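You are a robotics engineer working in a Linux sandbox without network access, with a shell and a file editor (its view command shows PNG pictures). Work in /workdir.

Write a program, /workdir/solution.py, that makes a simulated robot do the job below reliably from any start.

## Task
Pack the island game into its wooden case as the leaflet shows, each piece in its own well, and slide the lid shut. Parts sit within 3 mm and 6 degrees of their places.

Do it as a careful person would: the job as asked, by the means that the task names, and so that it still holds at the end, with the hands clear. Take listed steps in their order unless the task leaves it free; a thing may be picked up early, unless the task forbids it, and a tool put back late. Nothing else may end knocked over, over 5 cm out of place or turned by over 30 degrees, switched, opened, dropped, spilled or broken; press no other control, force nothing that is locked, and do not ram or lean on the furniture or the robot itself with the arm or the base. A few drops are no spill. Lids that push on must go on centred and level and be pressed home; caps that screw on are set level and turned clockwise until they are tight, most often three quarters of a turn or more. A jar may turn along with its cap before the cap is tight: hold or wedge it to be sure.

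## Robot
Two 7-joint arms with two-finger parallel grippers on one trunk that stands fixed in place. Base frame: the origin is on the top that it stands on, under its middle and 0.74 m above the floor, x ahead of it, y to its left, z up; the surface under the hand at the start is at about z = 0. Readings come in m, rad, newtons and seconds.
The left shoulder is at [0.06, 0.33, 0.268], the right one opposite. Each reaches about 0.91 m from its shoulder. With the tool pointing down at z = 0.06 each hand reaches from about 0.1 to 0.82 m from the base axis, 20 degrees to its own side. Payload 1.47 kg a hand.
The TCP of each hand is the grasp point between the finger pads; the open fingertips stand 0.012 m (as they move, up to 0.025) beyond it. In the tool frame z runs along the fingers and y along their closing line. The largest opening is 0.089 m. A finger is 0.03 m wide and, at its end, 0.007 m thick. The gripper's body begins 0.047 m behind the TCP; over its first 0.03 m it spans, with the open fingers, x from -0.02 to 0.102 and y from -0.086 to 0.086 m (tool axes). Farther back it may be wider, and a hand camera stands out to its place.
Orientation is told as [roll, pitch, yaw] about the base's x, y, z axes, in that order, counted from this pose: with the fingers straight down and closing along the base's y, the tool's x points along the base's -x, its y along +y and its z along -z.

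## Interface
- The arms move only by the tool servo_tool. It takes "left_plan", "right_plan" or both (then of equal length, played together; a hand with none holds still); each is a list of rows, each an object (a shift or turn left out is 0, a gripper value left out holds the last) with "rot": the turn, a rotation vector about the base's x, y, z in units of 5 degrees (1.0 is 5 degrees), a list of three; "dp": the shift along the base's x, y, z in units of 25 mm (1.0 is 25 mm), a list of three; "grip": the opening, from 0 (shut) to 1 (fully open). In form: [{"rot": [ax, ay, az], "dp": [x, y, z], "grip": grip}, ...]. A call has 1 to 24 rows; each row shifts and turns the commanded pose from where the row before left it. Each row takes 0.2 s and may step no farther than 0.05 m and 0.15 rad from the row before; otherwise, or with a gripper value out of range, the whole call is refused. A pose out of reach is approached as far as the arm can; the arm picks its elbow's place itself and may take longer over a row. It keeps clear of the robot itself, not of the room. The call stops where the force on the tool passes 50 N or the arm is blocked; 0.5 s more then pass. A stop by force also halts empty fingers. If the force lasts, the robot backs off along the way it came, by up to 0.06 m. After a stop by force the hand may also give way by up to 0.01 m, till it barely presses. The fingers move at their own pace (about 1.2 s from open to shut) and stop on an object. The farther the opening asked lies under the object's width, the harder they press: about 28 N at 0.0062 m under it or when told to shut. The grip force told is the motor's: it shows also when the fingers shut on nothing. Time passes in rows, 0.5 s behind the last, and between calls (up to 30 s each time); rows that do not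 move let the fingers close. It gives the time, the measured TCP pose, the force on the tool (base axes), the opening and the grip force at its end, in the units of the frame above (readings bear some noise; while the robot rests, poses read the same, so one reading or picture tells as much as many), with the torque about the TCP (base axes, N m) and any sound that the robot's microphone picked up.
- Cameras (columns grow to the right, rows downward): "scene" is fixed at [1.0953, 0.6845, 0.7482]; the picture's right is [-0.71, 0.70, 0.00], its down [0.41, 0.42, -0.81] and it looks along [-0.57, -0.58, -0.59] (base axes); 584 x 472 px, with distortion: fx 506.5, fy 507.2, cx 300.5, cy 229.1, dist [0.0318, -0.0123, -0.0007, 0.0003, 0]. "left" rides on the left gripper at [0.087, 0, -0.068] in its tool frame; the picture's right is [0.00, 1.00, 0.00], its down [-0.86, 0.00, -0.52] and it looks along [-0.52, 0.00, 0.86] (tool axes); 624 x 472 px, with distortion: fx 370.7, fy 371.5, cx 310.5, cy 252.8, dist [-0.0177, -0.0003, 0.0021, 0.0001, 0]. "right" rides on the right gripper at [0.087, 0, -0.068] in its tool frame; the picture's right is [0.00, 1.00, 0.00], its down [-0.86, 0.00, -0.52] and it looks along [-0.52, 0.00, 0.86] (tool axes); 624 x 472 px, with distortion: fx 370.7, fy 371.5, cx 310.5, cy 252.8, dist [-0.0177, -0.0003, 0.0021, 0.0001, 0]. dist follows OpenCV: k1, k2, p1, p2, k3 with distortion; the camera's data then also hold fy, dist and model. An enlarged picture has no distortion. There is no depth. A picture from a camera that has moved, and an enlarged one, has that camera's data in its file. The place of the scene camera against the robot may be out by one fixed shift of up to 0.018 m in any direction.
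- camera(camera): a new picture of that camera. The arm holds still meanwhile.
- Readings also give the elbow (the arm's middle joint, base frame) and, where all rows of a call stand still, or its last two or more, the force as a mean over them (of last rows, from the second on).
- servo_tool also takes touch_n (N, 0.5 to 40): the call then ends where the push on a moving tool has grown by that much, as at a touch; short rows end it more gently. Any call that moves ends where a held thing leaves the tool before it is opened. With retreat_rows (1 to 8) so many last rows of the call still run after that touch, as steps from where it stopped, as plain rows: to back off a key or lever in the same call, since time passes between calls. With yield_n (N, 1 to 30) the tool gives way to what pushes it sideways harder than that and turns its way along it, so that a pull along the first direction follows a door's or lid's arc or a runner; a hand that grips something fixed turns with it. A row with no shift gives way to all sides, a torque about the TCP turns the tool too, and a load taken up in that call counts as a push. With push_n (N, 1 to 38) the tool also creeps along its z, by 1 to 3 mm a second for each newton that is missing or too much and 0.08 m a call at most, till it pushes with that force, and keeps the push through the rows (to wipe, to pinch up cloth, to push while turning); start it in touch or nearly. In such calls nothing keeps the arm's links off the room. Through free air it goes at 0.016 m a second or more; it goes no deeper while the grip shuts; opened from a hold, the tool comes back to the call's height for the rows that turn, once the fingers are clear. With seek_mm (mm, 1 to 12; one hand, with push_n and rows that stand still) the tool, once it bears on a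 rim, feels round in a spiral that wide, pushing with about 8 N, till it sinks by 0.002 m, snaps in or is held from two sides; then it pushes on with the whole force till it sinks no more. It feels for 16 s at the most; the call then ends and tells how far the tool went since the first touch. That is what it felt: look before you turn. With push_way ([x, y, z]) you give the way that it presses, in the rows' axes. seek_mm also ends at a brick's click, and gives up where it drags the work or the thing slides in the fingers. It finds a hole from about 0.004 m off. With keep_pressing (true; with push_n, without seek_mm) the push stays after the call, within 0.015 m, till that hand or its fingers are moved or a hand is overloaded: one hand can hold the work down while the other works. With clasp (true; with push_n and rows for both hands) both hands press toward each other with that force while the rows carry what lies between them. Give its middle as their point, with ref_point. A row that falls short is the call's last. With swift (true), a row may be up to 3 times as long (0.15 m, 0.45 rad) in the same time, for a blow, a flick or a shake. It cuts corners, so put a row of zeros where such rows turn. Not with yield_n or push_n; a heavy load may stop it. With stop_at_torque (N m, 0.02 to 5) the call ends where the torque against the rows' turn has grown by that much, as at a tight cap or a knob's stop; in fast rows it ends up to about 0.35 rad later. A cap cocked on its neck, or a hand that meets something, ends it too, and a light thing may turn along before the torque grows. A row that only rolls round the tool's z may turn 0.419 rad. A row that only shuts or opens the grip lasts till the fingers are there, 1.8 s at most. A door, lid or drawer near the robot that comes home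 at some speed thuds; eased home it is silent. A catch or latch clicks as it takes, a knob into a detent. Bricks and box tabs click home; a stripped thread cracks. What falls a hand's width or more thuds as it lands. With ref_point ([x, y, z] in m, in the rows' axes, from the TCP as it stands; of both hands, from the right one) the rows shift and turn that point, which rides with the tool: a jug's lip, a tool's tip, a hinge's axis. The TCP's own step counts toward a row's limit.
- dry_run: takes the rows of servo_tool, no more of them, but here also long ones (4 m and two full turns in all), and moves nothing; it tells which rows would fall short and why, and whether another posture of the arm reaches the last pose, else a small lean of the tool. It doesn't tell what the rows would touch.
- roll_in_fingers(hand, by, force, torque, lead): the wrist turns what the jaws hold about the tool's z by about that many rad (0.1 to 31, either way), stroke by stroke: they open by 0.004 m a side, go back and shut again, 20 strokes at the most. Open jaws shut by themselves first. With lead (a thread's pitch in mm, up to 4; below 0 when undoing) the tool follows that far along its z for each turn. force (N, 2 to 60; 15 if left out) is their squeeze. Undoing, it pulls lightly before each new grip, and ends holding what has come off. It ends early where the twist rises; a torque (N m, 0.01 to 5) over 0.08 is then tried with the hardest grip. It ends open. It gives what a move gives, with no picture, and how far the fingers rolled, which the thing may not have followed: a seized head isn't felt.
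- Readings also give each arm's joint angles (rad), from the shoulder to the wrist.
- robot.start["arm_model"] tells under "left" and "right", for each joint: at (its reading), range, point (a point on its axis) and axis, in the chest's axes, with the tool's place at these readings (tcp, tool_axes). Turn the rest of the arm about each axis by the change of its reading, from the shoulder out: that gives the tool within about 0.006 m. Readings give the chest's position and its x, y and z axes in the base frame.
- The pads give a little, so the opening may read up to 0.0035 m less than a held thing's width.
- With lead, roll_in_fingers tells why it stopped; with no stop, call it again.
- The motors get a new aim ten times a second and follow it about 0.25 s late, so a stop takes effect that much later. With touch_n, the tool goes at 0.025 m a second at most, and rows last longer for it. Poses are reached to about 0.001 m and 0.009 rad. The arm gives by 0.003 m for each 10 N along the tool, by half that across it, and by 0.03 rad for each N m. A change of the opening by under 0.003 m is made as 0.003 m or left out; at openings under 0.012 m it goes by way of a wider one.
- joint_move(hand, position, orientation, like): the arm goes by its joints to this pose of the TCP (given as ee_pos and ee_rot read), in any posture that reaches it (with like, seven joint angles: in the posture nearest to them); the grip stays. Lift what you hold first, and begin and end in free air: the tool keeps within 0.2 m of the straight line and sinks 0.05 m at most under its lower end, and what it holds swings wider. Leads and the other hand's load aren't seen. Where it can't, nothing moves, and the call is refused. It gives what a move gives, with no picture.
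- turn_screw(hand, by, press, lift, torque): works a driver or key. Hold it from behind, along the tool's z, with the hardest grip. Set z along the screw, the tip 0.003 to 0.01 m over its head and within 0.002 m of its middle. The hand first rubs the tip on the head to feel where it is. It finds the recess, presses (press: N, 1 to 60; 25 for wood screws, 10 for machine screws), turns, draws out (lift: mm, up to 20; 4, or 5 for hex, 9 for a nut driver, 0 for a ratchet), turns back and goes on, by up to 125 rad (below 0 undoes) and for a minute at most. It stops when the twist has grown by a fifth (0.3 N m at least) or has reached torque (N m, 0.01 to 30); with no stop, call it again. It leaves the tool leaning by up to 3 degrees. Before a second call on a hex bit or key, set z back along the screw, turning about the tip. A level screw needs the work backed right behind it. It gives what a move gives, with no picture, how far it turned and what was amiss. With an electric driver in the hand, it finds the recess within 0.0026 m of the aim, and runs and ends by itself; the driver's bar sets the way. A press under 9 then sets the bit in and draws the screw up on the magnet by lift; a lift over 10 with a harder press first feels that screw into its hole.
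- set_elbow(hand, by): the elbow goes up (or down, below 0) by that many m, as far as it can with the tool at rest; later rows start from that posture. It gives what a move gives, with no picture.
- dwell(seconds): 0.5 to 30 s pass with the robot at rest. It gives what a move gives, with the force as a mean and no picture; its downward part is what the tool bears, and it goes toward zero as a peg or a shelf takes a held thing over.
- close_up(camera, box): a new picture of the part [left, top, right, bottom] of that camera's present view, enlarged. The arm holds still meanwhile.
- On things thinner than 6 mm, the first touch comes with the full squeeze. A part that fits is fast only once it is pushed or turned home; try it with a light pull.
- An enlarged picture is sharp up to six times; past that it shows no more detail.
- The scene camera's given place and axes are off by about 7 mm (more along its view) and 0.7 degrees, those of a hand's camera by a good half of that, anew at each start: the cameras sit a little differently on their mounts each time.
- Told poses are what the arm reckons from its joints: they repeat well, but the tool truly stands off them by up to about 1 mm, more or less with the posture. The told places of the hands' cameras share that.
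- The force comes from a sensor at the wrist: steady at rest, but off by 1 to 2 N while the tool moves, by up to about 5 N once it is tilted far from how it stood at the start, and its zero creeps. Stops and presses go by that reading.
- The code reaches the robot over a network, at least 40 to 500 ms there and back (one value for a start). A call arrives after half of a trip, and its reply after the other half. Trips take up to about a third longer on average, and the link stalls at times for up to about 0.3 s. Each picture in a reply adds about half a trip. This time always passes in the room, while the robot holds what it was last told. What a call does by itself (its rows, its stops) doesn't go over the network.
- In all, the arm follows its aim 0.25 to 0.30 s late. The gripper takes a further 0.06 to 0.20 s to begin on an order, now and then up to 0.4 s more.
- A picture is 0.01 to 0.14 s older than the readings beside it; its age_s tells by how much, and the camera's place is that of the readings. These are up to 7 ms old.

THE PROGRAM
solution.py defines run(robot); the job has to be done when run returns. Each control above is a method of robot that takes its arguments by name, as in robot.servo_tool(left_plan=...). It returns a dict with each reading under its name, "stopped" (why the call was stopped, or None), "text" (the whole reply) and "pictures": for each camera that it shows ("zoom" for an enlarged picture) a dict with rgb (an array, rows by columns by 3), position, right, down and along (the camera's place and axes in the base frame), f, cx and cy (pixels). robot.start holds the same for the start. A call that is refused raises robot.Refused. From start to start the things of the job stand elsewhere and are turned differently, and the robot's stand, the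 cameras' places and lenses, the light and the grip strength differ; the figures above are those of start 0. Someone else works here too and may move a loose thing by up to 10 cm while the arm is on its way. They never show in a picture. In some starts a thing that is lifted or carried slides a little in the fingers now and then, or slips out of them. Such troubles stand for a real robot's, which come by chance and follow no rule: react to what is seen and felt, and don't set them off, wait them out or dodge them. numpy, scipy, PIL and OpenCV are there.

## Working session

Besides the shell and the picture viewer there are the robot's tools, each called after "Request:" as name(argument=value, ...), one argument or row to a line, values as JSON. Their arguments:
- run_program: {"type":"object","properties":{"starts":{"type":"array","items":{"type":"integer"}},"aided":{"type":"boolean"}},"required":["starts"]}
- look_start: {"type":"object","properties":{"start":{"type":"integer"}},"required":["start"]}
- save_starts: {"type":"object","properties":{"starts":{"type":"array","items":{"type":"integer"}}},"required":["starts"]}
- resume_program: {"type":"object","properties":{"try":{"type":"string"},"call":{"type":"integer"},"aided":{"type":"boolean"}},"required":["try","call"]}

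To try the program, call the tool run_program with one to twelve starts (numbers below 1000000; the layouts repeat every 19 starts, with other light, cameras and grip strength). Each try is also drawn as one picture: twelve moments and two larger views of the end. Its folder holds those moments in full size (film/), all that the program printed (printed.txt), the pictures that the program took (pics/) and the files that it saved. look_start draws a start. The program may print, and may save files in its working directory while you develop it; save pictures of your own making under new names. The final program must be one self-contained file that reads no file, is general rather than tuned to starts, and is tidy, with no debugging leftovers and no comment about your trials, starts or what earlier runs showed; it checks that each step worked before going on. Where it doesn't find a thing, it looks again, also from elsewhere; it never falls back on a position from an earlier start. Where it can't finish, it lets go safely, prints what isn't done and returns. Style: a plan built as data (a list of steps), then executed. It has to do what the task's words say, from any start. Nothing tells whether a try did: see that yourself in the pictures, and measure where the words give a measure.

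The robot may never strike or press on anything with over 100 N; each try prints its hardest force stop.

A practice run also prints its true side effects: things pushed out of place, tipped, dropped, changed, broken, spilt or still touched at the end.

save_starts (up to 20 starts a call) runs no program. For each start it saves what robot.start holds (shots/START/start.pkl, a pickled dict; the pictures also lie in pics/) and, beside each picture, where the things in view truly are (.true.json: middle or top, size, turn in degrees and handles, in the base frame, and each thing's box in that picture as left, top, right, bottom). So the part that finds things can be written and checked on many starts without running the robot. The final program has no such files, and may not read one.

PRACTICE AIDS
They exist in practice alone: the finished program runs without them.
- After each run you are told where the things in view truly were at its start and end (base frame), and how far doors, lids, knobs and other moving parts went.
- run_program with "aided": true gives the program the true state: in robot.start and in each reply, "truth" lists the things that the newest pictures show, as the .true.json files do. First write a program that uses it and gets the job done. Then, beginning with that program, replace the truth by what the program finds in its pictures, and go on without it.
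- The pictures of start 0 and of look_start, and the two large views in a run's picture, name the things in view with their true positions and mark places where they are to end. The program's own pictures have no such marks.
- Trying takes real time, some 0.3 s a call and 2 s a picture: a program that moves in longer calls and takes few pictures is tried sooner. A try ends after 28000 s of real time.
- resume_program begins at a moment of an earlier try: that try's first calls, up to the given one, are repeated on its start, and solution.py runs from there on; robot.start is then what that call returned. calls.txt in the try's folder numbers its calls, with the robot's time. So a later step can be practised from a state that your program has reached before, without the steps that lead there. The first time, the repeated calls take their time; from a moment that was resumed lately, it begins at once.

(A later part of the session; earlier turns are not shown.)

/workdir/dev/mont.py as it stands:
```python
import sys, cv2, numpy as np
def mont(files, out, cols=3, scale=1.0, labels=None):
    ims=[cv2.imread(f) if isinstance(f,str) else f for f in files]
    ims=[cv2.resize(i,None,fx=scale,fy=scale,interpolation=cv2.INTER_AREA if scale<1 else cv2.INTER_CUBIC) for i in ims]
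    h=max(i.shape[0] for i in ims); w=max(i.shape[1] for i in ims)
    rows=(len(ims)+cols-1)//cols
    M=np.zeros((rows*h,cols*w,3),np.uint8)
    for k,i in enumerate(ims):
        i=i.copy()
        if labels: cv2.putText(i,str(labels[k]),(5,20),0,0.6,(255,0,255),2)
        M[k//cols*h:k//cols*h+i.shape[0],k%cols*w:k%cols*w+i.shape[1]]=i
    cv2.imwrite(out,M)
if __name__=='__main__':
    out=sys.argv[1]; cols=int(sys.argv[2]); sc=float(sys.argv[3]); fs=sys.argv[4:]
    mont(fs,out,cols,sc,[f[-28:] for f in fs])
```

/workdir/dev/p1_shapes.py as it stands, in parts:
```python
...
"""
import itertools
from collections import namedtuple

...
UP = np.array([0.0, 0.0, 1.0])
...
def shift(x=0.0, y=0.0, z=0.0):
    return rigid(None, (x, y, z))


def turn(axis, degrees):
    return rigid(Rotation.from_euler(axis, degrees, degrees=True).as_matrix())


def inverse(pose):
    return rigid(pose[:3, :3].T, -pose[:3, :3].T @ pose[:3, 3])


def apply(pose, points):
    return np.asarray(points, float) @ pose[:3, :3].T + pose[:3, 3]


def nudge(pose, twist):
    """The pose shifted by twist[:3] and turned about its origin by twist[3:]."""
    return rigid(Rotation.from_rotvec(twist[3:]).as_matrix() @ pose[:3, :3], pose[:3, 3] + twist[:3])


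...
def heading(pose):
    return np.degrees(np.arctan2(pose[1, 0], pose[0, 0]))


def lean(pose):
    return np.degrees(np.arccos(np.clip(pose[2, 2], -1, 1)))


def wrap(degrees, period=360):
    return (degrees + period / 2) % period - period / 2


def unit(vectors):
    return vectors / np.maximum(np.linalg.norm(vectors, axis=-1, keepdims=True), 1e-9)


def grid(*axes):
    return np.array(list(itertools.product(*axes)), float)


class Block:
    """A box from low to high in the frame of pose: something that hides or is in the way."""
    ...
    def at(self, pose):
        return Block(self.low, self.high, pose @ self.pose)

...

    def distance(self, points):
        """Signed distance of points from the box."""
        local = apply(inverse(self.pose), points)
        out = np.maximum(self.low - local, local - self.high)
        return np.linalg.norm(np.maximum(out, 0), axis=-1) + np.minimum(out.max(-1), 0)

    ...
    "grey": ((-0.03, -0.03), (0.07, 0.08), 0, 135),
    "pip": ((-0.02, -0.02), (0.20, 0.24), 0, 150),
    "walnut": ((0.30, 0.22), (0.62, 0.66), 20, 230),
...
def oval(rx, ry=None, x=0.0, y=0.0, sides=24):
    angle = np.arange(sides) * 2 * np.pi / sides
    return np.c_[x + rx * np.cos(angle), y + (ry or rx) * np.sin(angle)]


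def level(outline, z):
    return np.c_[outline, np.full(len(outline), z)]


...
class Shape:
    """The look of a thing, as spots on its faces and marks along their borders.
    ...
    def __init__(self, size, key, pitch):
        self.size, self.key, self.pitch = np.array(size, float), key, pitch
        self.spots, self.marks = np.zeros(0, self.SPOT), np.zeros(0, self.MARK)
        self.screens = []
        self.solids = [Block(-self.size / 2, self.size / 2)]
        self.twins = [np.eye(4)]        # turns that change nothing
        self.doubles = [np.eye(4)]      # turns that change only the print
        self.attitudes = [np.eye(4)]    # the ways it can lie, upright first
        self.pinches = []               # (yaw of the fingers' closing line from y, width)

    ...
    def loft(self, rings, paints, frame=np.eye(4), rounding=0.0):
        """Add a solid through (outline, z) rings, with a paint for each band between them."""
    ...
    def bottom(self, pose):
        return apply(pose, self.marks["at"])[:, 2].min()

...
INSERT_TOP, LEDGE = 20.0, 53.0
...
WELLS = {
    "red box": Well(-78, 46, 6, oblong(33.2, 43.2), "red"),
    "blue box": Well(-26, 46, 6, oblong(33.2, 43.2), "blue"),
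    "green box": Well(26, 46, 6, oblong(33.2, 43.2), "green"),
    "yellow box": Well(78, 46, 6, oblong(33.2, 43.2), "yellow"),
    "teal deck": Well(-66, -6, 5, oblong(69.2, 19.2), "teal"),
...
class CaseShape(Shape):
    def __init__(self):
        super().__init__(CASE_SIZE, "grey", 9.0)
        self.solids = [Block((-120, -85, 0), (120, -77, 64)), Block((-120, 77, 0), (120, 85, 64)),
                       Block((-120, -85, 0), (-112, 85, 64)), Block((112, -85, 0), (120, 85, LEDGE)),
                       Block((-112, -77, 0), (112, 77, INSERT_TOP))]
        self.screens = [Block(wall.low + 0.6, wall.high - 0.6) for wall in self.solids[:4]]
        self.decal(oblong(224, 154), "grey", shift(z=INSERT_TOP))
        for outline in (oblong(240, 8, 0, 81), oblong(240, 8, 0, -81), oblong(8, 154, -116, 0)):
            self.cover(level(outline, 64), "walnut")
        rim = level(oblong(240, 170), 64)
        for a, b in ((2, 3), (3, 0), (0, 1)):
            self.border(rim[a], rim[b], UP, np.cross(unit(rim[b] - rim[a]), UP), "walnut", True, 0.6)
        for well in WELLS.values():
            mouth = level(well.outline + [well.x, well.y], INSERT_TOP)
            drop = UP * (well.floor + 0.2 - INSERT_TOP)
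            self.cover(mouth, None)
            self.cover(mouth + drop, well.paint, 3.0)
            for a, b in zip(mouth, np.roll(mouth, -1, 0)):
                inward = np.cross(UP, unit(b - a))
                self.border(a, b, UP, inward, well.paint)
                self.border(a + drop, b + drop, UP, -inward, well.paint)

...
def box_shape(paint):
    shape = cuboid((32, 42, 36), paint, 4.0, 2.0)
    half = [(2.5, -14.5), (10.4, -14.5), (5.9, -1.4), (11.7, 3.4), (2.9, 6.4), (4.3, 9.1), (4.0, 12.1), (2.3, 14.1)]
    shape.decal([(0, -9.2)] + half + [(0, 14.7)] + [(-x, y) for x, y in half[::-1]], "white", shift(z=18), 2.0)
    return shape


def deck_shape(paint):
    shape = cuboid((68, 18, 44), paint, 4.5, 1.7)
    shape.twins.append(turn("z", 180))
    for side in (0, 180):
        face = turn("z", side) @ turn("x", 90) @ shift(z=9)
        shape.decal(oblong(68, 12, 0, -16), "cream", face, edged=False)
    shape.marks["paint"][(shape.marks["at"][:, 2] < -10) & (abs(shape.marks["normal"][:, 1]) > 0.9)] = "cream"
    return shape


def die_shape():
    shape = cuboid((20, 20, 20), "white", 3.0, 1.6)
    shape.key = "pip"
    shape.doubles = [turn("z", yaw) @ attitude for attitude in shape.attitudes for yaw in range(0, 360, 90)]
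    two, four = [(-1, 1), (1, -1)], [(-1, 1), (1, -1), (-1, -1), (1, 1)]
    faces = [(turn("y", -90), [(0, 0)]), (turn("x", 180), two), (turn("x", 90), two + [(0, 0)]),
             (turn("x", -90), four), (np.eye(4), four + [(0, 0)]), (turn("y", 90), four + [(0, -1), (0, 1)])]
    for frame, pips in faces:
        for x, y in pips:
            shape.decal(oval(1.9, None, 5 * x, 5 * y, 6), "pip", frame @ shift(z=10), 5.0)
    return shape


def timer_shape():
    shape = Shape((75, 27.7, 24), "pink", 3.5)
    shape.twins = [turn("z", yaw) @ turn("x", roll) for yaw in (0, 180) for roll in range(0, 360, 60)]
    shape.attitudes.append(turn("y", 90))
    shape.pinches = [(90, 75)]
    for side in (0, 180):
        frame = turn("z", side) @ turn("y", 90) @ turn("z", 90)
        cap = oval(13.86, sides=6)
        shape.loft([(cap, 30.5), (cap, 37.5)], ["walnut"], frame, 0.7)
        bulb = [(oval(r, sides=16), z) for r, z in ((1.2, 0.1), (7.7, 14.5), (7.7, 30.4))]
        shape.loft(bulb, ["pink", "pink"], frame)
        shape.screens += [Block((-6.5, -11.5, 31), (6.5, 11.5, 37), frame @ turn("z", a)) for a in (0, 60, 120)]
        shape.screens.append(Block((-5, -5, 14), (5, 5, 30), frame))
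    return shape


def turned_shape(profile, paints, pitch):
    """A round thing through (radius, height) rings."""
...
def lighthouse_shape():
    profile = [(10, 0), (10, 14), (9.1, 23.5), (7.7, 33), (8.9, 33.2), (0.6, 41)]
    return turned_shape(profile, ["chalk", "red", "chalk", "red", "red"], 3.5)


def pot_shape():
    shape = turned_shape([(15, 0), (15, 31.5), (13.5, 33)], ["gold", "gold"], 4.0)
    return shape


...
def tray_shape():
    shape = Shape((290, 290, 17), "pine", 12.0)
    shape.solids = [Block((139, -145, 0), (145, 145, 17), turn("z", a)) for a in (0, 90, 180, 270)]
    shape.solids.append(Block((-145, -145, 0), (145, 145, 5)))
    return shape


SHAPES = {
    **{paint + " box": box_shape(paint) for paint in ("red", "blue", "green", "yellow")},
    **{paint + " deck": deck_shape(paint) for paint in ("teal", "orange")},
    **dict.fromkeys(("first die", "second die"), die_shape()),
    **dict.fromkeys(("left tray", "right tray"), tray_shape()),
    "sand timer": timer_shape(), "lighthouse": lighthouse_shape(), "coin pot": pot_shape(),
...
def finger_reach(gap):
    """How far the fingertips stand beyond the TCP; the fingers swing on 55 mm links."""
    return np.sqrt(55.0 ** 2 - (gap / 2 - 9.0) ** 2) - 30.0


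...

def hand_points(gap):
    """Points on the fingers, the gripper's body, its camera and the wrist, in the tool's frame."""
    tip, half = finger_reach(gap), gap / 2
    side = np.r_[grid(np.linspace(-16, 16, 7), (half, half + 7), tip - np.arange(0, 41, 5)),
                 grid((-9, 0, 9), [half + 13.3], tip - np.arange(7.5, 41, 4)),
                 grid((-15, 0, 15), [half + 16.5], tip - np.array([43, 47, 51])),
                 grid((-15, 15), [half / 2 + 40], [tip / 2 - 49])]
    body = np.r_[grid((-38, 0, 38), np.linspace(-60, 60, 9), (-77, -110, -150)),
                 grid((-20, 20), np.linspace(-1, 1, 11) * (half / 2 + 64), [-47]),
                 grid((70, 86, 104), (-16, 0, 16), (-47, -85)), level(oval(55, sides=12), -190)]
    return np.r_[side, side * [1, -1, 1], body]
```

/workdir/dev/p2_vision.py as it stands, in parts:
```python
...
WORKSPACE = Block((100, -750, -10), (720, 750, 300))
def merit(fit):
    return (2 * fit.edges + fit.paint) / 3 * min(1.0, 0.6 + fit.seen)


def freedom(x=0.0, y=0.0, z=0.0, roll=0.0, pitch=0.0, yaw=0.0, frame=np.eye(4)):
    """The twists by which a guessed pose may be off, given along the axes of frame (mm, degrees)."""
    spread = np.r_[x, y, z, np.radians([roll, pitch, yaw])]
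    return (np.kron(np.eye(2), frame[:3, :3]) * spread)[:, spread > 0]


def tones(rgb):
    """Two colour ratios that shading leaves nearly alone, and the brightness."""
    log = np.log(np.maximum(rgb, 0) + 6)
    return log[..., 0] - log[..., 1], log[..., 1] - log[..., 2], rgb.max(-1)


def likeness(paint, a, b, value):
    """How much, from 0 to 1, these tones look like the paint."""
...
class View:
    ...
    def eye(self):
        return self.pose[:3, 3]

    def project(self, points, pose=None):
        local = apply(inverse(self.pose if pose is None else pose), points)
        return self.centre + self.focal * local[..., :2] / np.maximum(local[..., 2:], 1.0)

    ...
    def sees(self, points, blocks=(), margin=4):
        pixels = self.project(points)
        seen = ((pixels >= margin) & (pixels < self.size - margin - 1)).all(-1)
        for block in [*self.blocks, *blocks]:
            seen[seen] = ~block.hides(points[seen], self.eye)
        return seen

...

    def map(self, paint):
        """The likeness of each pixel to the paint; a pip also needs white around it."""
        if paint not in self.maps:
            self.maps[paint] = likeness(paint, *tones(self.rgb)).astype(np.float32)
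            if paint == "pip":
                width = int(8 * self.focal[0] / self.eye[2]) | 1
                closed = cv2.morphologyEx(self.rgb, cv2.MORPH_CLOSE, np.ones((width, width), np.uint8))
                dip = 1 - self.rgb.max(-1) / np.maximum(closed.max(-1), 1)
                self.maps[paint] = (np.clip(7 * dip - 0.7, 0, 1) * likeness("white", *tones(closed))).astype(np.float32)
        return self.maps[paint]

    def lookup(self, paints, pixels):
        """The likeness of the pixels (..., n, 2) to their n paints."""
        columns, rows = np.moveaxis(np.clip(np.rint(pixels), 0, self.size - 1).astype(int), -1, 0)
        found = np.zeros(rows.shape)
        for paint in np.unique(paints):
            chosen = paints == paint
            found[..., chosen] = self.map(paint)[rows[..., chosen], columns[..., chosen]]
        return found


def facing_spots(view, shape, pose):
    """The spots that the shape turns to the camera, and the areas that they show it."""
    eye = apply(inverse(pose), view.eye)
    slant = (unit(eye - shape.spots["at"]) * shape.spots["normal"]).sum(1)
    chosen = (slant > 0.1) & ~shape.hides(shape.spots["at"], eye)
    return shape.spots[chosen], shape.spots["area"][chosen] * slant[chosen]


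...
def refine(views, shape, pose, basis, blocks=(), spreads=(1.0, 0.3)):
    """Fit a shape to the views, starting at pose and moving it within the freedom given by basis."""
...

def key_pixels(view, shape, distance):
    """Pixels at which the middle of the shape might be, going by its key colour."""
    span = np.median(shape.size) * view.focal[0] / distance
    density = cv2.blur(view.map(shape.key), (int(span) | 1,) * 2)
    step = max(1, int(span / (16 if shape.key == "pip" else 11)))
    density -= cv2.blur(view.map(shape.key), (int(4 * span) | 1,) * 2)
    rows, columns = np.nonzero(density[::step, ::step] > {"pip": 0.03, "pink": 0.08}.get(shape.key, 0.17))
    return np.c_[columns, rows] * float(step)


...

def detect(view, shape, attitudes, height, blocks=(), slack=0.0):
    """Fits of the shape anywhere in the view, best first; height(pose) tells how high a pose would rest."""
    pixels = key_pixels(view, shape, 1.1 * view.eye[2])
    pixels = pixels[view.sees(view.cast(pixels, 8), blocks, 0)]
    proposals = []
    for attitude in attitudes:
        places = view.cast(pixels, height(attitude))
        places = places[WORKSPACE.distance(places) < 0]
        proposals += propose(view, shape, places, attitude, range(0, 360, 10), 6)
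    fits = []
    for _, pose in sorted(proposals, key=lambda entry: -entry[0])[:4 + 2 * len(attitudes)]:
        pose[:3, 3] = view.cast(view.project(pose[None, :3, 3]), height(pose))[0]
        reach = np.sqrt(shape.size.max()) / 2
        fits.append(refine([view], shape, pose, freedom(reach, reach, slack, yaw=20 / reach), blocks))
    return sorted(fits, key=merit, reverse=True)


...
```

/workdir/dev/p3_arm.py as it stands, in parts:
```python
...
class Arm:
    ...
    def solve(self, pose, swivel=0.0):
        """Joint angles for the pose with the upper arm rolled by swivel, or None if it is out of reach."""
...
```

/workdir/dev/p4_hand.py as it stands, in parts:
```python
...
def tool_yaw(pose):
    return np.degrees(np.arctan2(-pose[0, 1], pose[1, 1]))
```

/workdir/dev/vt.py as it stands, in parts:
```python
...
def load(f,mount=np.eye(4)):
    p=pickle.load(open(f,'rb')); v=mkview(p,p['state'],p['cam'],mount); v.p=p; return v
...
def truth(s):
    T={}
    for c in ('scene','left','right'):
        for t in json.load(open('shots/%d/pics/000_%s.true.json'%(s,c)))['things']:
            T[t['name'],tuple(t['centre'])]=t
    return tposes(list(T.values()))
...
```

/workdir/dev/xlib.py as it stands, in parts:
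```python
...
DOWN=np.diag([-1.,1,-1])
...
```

View /workdir/dev/m.png

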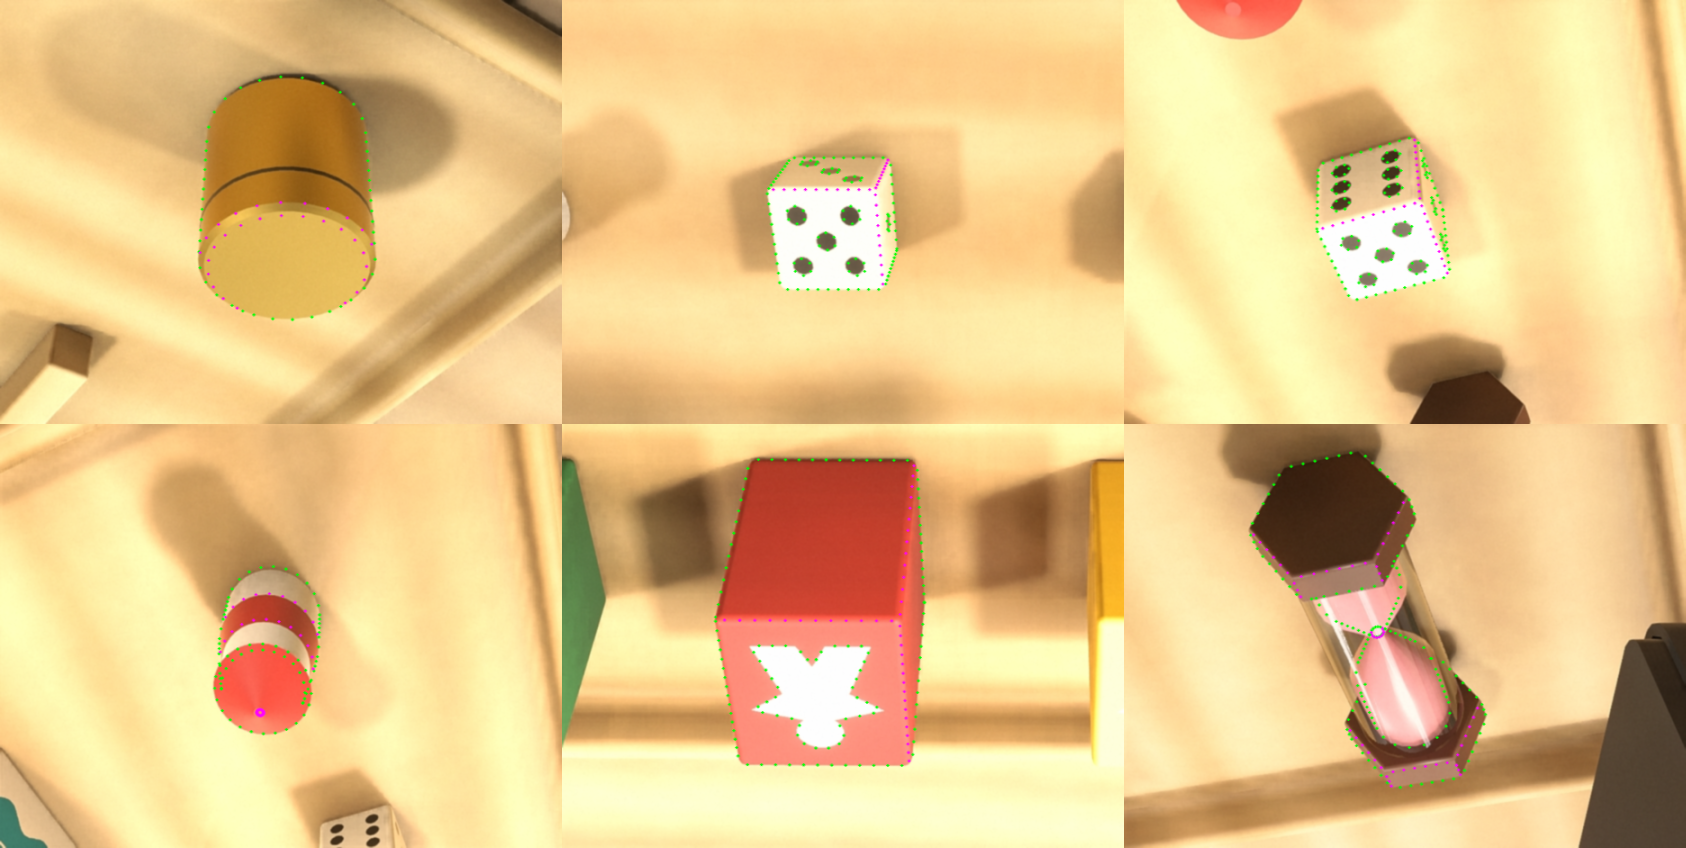

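```bash
cd /workdir && python3 - <<'EOF'
f='dev/p1_shapes.py'; s=open(f).read()
s=s.replace('"pip": ((-0.02','"dark": ((-0.02').replace('6), "pip", frame','6), "dark", frame')
s=s.replace('''        self.twins = [np.eye(4)] ''','''        self.floors = []
        self.print = None               # the paint that tells its doubles apart
        self.twins = [np.eye(4)] ''')
s=s.replace('''    shape.key = "pip"
''','''    shape.key, shape.print = "pip", "dark"
''')
s=s.replace('''paint, 4.0, 2.0)
''','''paint, 4.0, 2.0)
    shape.print = "white"
''').replace('''    shape.twins.append(turn("z", 180))
''','''    shape.print = "cream"
    shape.twins.append(turn("z", 180))
''')
s=s.replace('''Block((112, -85, 0), (120, 85, LEDGE)),
                       Block((-112, -77, 0), (112, 77, INSERT_TOP))]
''','''Block((112, -85, 0), (120, 85, LEDGE))]
        self.floors = [Block((-112, -77, 0), (112, 77, INSERT_TOP))]
''').replace("for wall in self.solids[:4]]","for wall in self.solids]")
s=s.replace("    shape.solids.append(Block((-145, -145, 0), (145, 145, 5)))","    shape.floors = [Block((-145, -145, 0), (145, 145, 5))]")
s=s.replace('''    return turned_shape(profile, ["chalk", "red", "chalk", "red", "red"], 3.5)
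''','''    shape = turned_shape(profile, ["chalk", "red", "chalk", "red", "red"], 3.5)
    shape.marks = shape.marks[~np.isin(shape.marks["at"][:, 2] + 20.5, (33, 41))]
    shape.screens = [Block((-6, -6, 12.2), (6, 6, 12.4), turn("z", yaw)) for yaw in (0, 30, 60)]
    return shape
''')
s=s.replace('''(15, 31.5), (13.5, 33)], ["gold", "gold"], 4.0)
''','''(15, 32), (14, 33)], ["gold", "gold"], 4.0)
    shape.print = "dark"
    shape.doubles.append(turn("x", 180))
    seam = [((x, y, 7.3), (x / 15, y / 15, 0), 3.0, "dark") for x, y in oval(15)]
    shape.spots = np.r_[shape.spots, np.array(seam, Shape.SPOT)]
''')
s=s.replace("((1.2, 0.1), (7.7, 14.5), (7.7, 30.4))]\n        shape.loft(bulb, [\"pink\", \"pink\"], frame)","((1.0, 0.1), (7.3, 12), (8.5, 22), (7.7, 30.4))]\n        shape.loft(bulb, [\"pink\"] * 3, frame)")
s=s.replace('''        shape.screens.append(Block((-5, -5, 14), (5, 5, 30), frame))
''','''        shape.screens.append(Block((-5, -5, 13), (5, 5, 30), frame))
    shape.marks = shape.marks[abs(shape.marks["at"][:, 0]) > 1]
''')
s=s.replace('''    def distance(self, points):''','''    def frame(self, spacing=12.0):
        """Points along the edges of the box."""
        ticks = [np.linspace(a, b, int((b - a) / spacing) + 2) for a, b in zip(self.low, self.high)]
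        points = grid(*ticks)
        return apply(self.pose, points[((points == self.low) | (points == self.high)).sum(1) >= 2])

    def distance(self, points):''')
s=s.replace('\n\n\n\n','\n\n\n').rstrip()+'\n'
open(f,'w').write(s)

f='dev/p2_vision.py'; s=open(f).read()
a=s.index('    def map(self, paint):'); b=s.index('    def lookup(')
s=s[:a]+'''    def map(self, paint):
        """The likeness of each pixel to the paint; dark goes by what is around it, and a pip is dark on white."""
        if paint in ("dark", "pip") and paint not in self.maps:
            width = int(8 * self.focal[0] / min(self.eye[2], 250)) | 1
            closed = cv2.morphologyEx(self.rgb, cv2.MORPH_CLOSE, np.ones((width, width), np.uint8))
            self.maps["dark"] = np.clip(6.3 - 7 * self.rgb.max(-1) / np.maximum(closed.max(-1), 1), 0, 1)
            self.maps["pip"] = self.maps["dark"] * likeness("white", *tones(closed))
        elif paint not in self.maps:
            self.maps[paint] = likeness(paint, *tones(self.rgb))
        return self.maps[paint]

'''+s[b:]
s=s.replace('''def key_pixels(''','''def by_print(views, shape, pose, blocks, doubles):
    """The pose, turned by the one of the doubles that puts the shape's print where the views show it."""
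    def score(candidate):
        total = 0.0
        for view in views:
            spots, areas = facing_spots(view, shape, candidate)
            points = apply(candidate, spots["at"])
            areas = areas * (spots["paint"] == shape.print) * view.sees(points, blocks)
            total += areas @ (view.lookup(spots["paint"], view.project(points)) - 0.3)
        return total

    return max((pose @ double for double in doubles), key=score)


def key_pixels(''')
open(f,'w').write(s)
EOF
cat > dev/p5_world.py <<'EOF'
# ------------------------------------------------------------ world and grips

Grip = namedtuple("Grip", "pose width opening")     # pose: the tool in the thing's frame
Load = namedtuple("Load", "name pose width")        # pose: the thing in the tool's frame
RELEASE = 3.5                                       # how much wider than a piece the fingers open in the case


class World:
    """Where the things were last seen."""

    def __init__(self):
        self.poses = {}

    def walls(self, *left_out):
        return [solid.at(pose) for name, pose in self.poses.items() if name not in left_out
                for solid in SHAPES[name].solids]

    def floors(self, *left_out, sunk=0.0):
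        return [floor.at(shift(z=-sunk) @ pose) for name, pose in self.poses.items() if name not in left_out
                for floor in SHAPES[name].floors]

    def screens(self, name):
        return self.walls(name) + self.floors(name, sunk=1.0)

    def clearances(self, points, *left_out):
        """How far the points keep from the table and from each part of each thing."""
        solids = self.walls(*left_out) + self.floors(*left_out)
        return np.array([points[:, 2].min(), *(solid.distance(points).min() for solid in solids)])

    def rest_height(self, name, pose):
        """The height of the thing's origin if it lay, turned as in pose, on what is under it."""
        ground = {"case": 0.0, "leaflet": 0.0, "lid": 17.0}.get(name)
        if ground is None:
            column = level(np.tile(pose[:2, 3], (40, 1)), 0) + np.arange(0.5, 40)[:, None] * UP
            ground = max([0, *(np.ceil(column[floor.distance(column) < 0, 2]).max(initial=0)
                               for floor in self.floors(name))])
            return ground + pose[2, 3] - SHAPES[name].bottom(pose)
        return ground

    def seat(self, name):
        """The pose of a piece that sits in its well."""
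        well = WELLS[name]
        return self.poses["case"] @ shift(well.x, well.y, well.floor + SHAPES[name].size[2] / 2)

    def detect(self, name, view, attitudes=None, region=WORKSPACE, slack=0.0):
        shape = SHAPES[name]
        return detect(view, shape, attitudes or shape.attitudes[:1], lambda pose: self.rest_height(name, pose),
                      region, self.walls(name), slack)

    def refit(self, name, views, pose, spread, flat):
        """Fit a thing that may be off from pose by spread, if flat only along the table."""
        angle = np.degrees(min(2 * spread / SHAPES[name].size.max(), 0.2))
        tilt = () if flat else (spread, angle, angle)
        return refine(views, SHAPES[name], pose, freedom(spread, spread, *tilt, yaw=angle), self.screens(name))

    def track(self, name, views, spread=3.0):
        """Follow a thing near where it was last seen; tells whether it is still there."""
        pose = self.poses[name]
        fit = self.refit(name, views, pose, spread, flat=name != "lid" and is_level(pose))
        if merit(fit) > 0.5:
            self.poses[name] = fit.pose
        return merit(fit) > 0.5

    def crowding(self, tool, gap, name, wanted):
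        """How badly the hand, at tool, lacks the wanted clearance."""
        clearances = self.clearances(apply(tool, hand_points(gap)), name)
        return np.inf if clearances.min() < -0.5 else (np.maximum(wanted - clearances, 0) ** 2).sum()


def is_level(pose):
    return abs(pose[2, :3]).max() > 1 - 1e-9


def levelled(pose):
    """The pose with the axis that is nearest to the vertical set upright."""
    axis = pose[:3, abs(pose[2, :3]).argmax()]
    normal = np.cross(axis * np.sign(axis[2]), UP)
    return nudge(pose, np.r_[0, 0, 0, unit(normal) * np.arcsin(np.linalg.norm(normal))])


def piece_grips(shape):
    """All ways to pinch a piece, as (tool pose in its frame, width, depth of the tips past its middle)."""
    for (yaw, width), tilt, flip in itertools.product(shape.pinches, range(0, 360, 15), (0, 180)):
        frame = turn("z", yaw) @ turn("y", tilt) @ DOWN @ turn("z", flip)
        rear = apply(inverse(frame), shape.marks["at"])[:, 2].min()
        for bite in np.arange(7, max(rear + 7, -12), -1.5):
            yield frame @ shift(z=bite - finger_reach(width)), width, bite


def choose_grip(world, name, goals, reachable):
    """The best grip that takes a piece from where it lies to one of the goals, and that goal."""
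    shape = SHAPES[name]

    def best(poses, pinch, gaps, tilt):
        options = []
        for pose in poses:
            tool = pose @ pinch
            if lean(tool @ DOWN) <= tilt:
                awkward = abs(wrap(tool_yaw(tool) - 180)) / 60 + lean(tool @ DOWN) / 15
                options += [(world.crowding(tool, gap, name, 3) + awkward + (gaps[0] - gap) / 2, pose, gap)
                            for gap in gaps]
        ranked = sorted((option for option in options if option[0] < np.inf), key=lambda option: option[0])
        return next((option for option in ranked if reachable(option[1] @ pinch)), None)

    lying = [world.poses[name] @ twin for twin in shape.twins]
    for tilt in (10, 35, 65):
        plans = []
        for pinch, width, bite in piece_grips(shape):
            down = best(goals, pinch, [width + RELEASE], tilt)
            up = down and best(lying, pinch, [min(width + 16, OPEN), width + 6], tilt)
            if up:
                plans.append((up[0] + down[0] - bite / 2, up[1], Grip(pinch, width, up[2]), down[1]))
        if plans:
            _, world.poses[name], grip, goal = min(plans, key=lambda plan: plan[0])
            return grip, goal
    return None
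EOF
python3 - <<'EOF'
f='/workdir/dev/p2_vision.py'; s=open(f).read()
s=s.replace("def detect(view, shape, attitudes, height, blocks=(), slack=0.0):","def detect(view, shape, attitudes, height, region, blocks, slack):").replace("places[WORKSPACE.distance","places[region.distance")
s=s.replace("anywhere in the view, best","anywhere in the region, best")
open(f,'w').write(s)
f='/workdir/dev/p1_shapes.py'; s=open(f).read()
s=s.replace("import itertools\n","import functools\nimport itertools\n").replace("def hand_points(gap)","@functools.lru_cache(maxsize=64)\ndef hand_points(gap)")
open(f,'w').write(s)
EOF
sed -i 's/p\[123\]_/p[1-6]_/' dev/vt.py
cat > dev/t14.py <<'EOF'
exec(open('dev/vt.py').read())
s=16; st=pickle.load(open('shots/%d/start.pkl'%s,'rb')); W=World(); W.poses=truth(s); A={h:Arm(st,h) for h in ('left','right')}
W.poses['case']=shift(470,0)@turn('z',90)
for n in WELLS:
    W.poses[n][2,3]=W.rest_height(n,W.poses[n])
    a=A['left' if W.poses[n][1,3]>0 else 'right']; t=time.time(); p0=W.poses[n]
    g,goal=choose_grip(W,n,[W.seat(n)@k for k in SHAPES[n].twins],lambda p:a.solve(p) is not None)
    T=goal@g.pose; print('%-12s w %d open %d pick yaw %d place yaw %d turn %d tip z %.1f clr %s t %.1f'%(n,g.width,g.opening,tool_yaw(W.poses[n]@g.pose),tool_yaw(T),wrap(heading(goal)-heading(W.poses[n])),T[2,3]-finger_reach(g.width),np.sort(W.clearances(apply(T,hand_points(g.width+RELEASE)),n))[:3].round(1),time.time()-t))
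    W.poses[n]=W.seat(n)
EOF
python3 dev/t14.py
```

```text
red box      w 32 open 48 pick yaw 178 place yaw 179 turn 0 tip z 23.0 clr [ 2.3  3.3 15. ] t 0.3
blue box     w 32 open 48 pick yaw 178 place yaw 179 turn 0 tip z 23.0 clr [ 3.3  4.9 15. ] t 0.3
green box    w 32 open 48 pick yaw 178 place yaw 179 turn 0 tip z 23.0 clr [ 3.3  4.9 15. ] t 0.3
yellow box   w 32 open 48 pick yaw 178 place yaw 179 turn 0 tip z 23.0 clr [2.9 3.3 5. ] t 0.2
teal deck    w 18 open 34 pick yaw -91 place yaw -90 turn 0 tip z 23.0 clr [ 3.   6.9 15.5] t 0.4
orange deck  w 18 open 34 pick yaw -91 place yaw -90 turn 0 tip z 23.0 clr [3.  4.3 6.9] t 0.4
sand timer   w 75 open 89 pick yaw 179 place yaw 180 turn 0 tip z 22.5 clr [ 3.5  3.6 14. ] t 0.9
lighthouse   w 20 open 36 pick yaw 179 place yaw -90 turn 91 tip z 23.0 clr [2.9 3.1 7. ] t 3.1
coin pot     w 30 open 46 pick yaw -176 place yaw 89 turn -94 tip z 22.0 clr [-0.   2.2  3.9] t 2.3
first die    w 20 open 36 pick yaw 178 place yaw 179 turn 0 tip z 22.5 clr [ 2.6  7.  12. ] t 0.1
second die   w 20 open 36 pick yaw -176 place yaw 179 turn -4 tip z 22.5 clr [2.6 4.9 6. ] t 0.1
```

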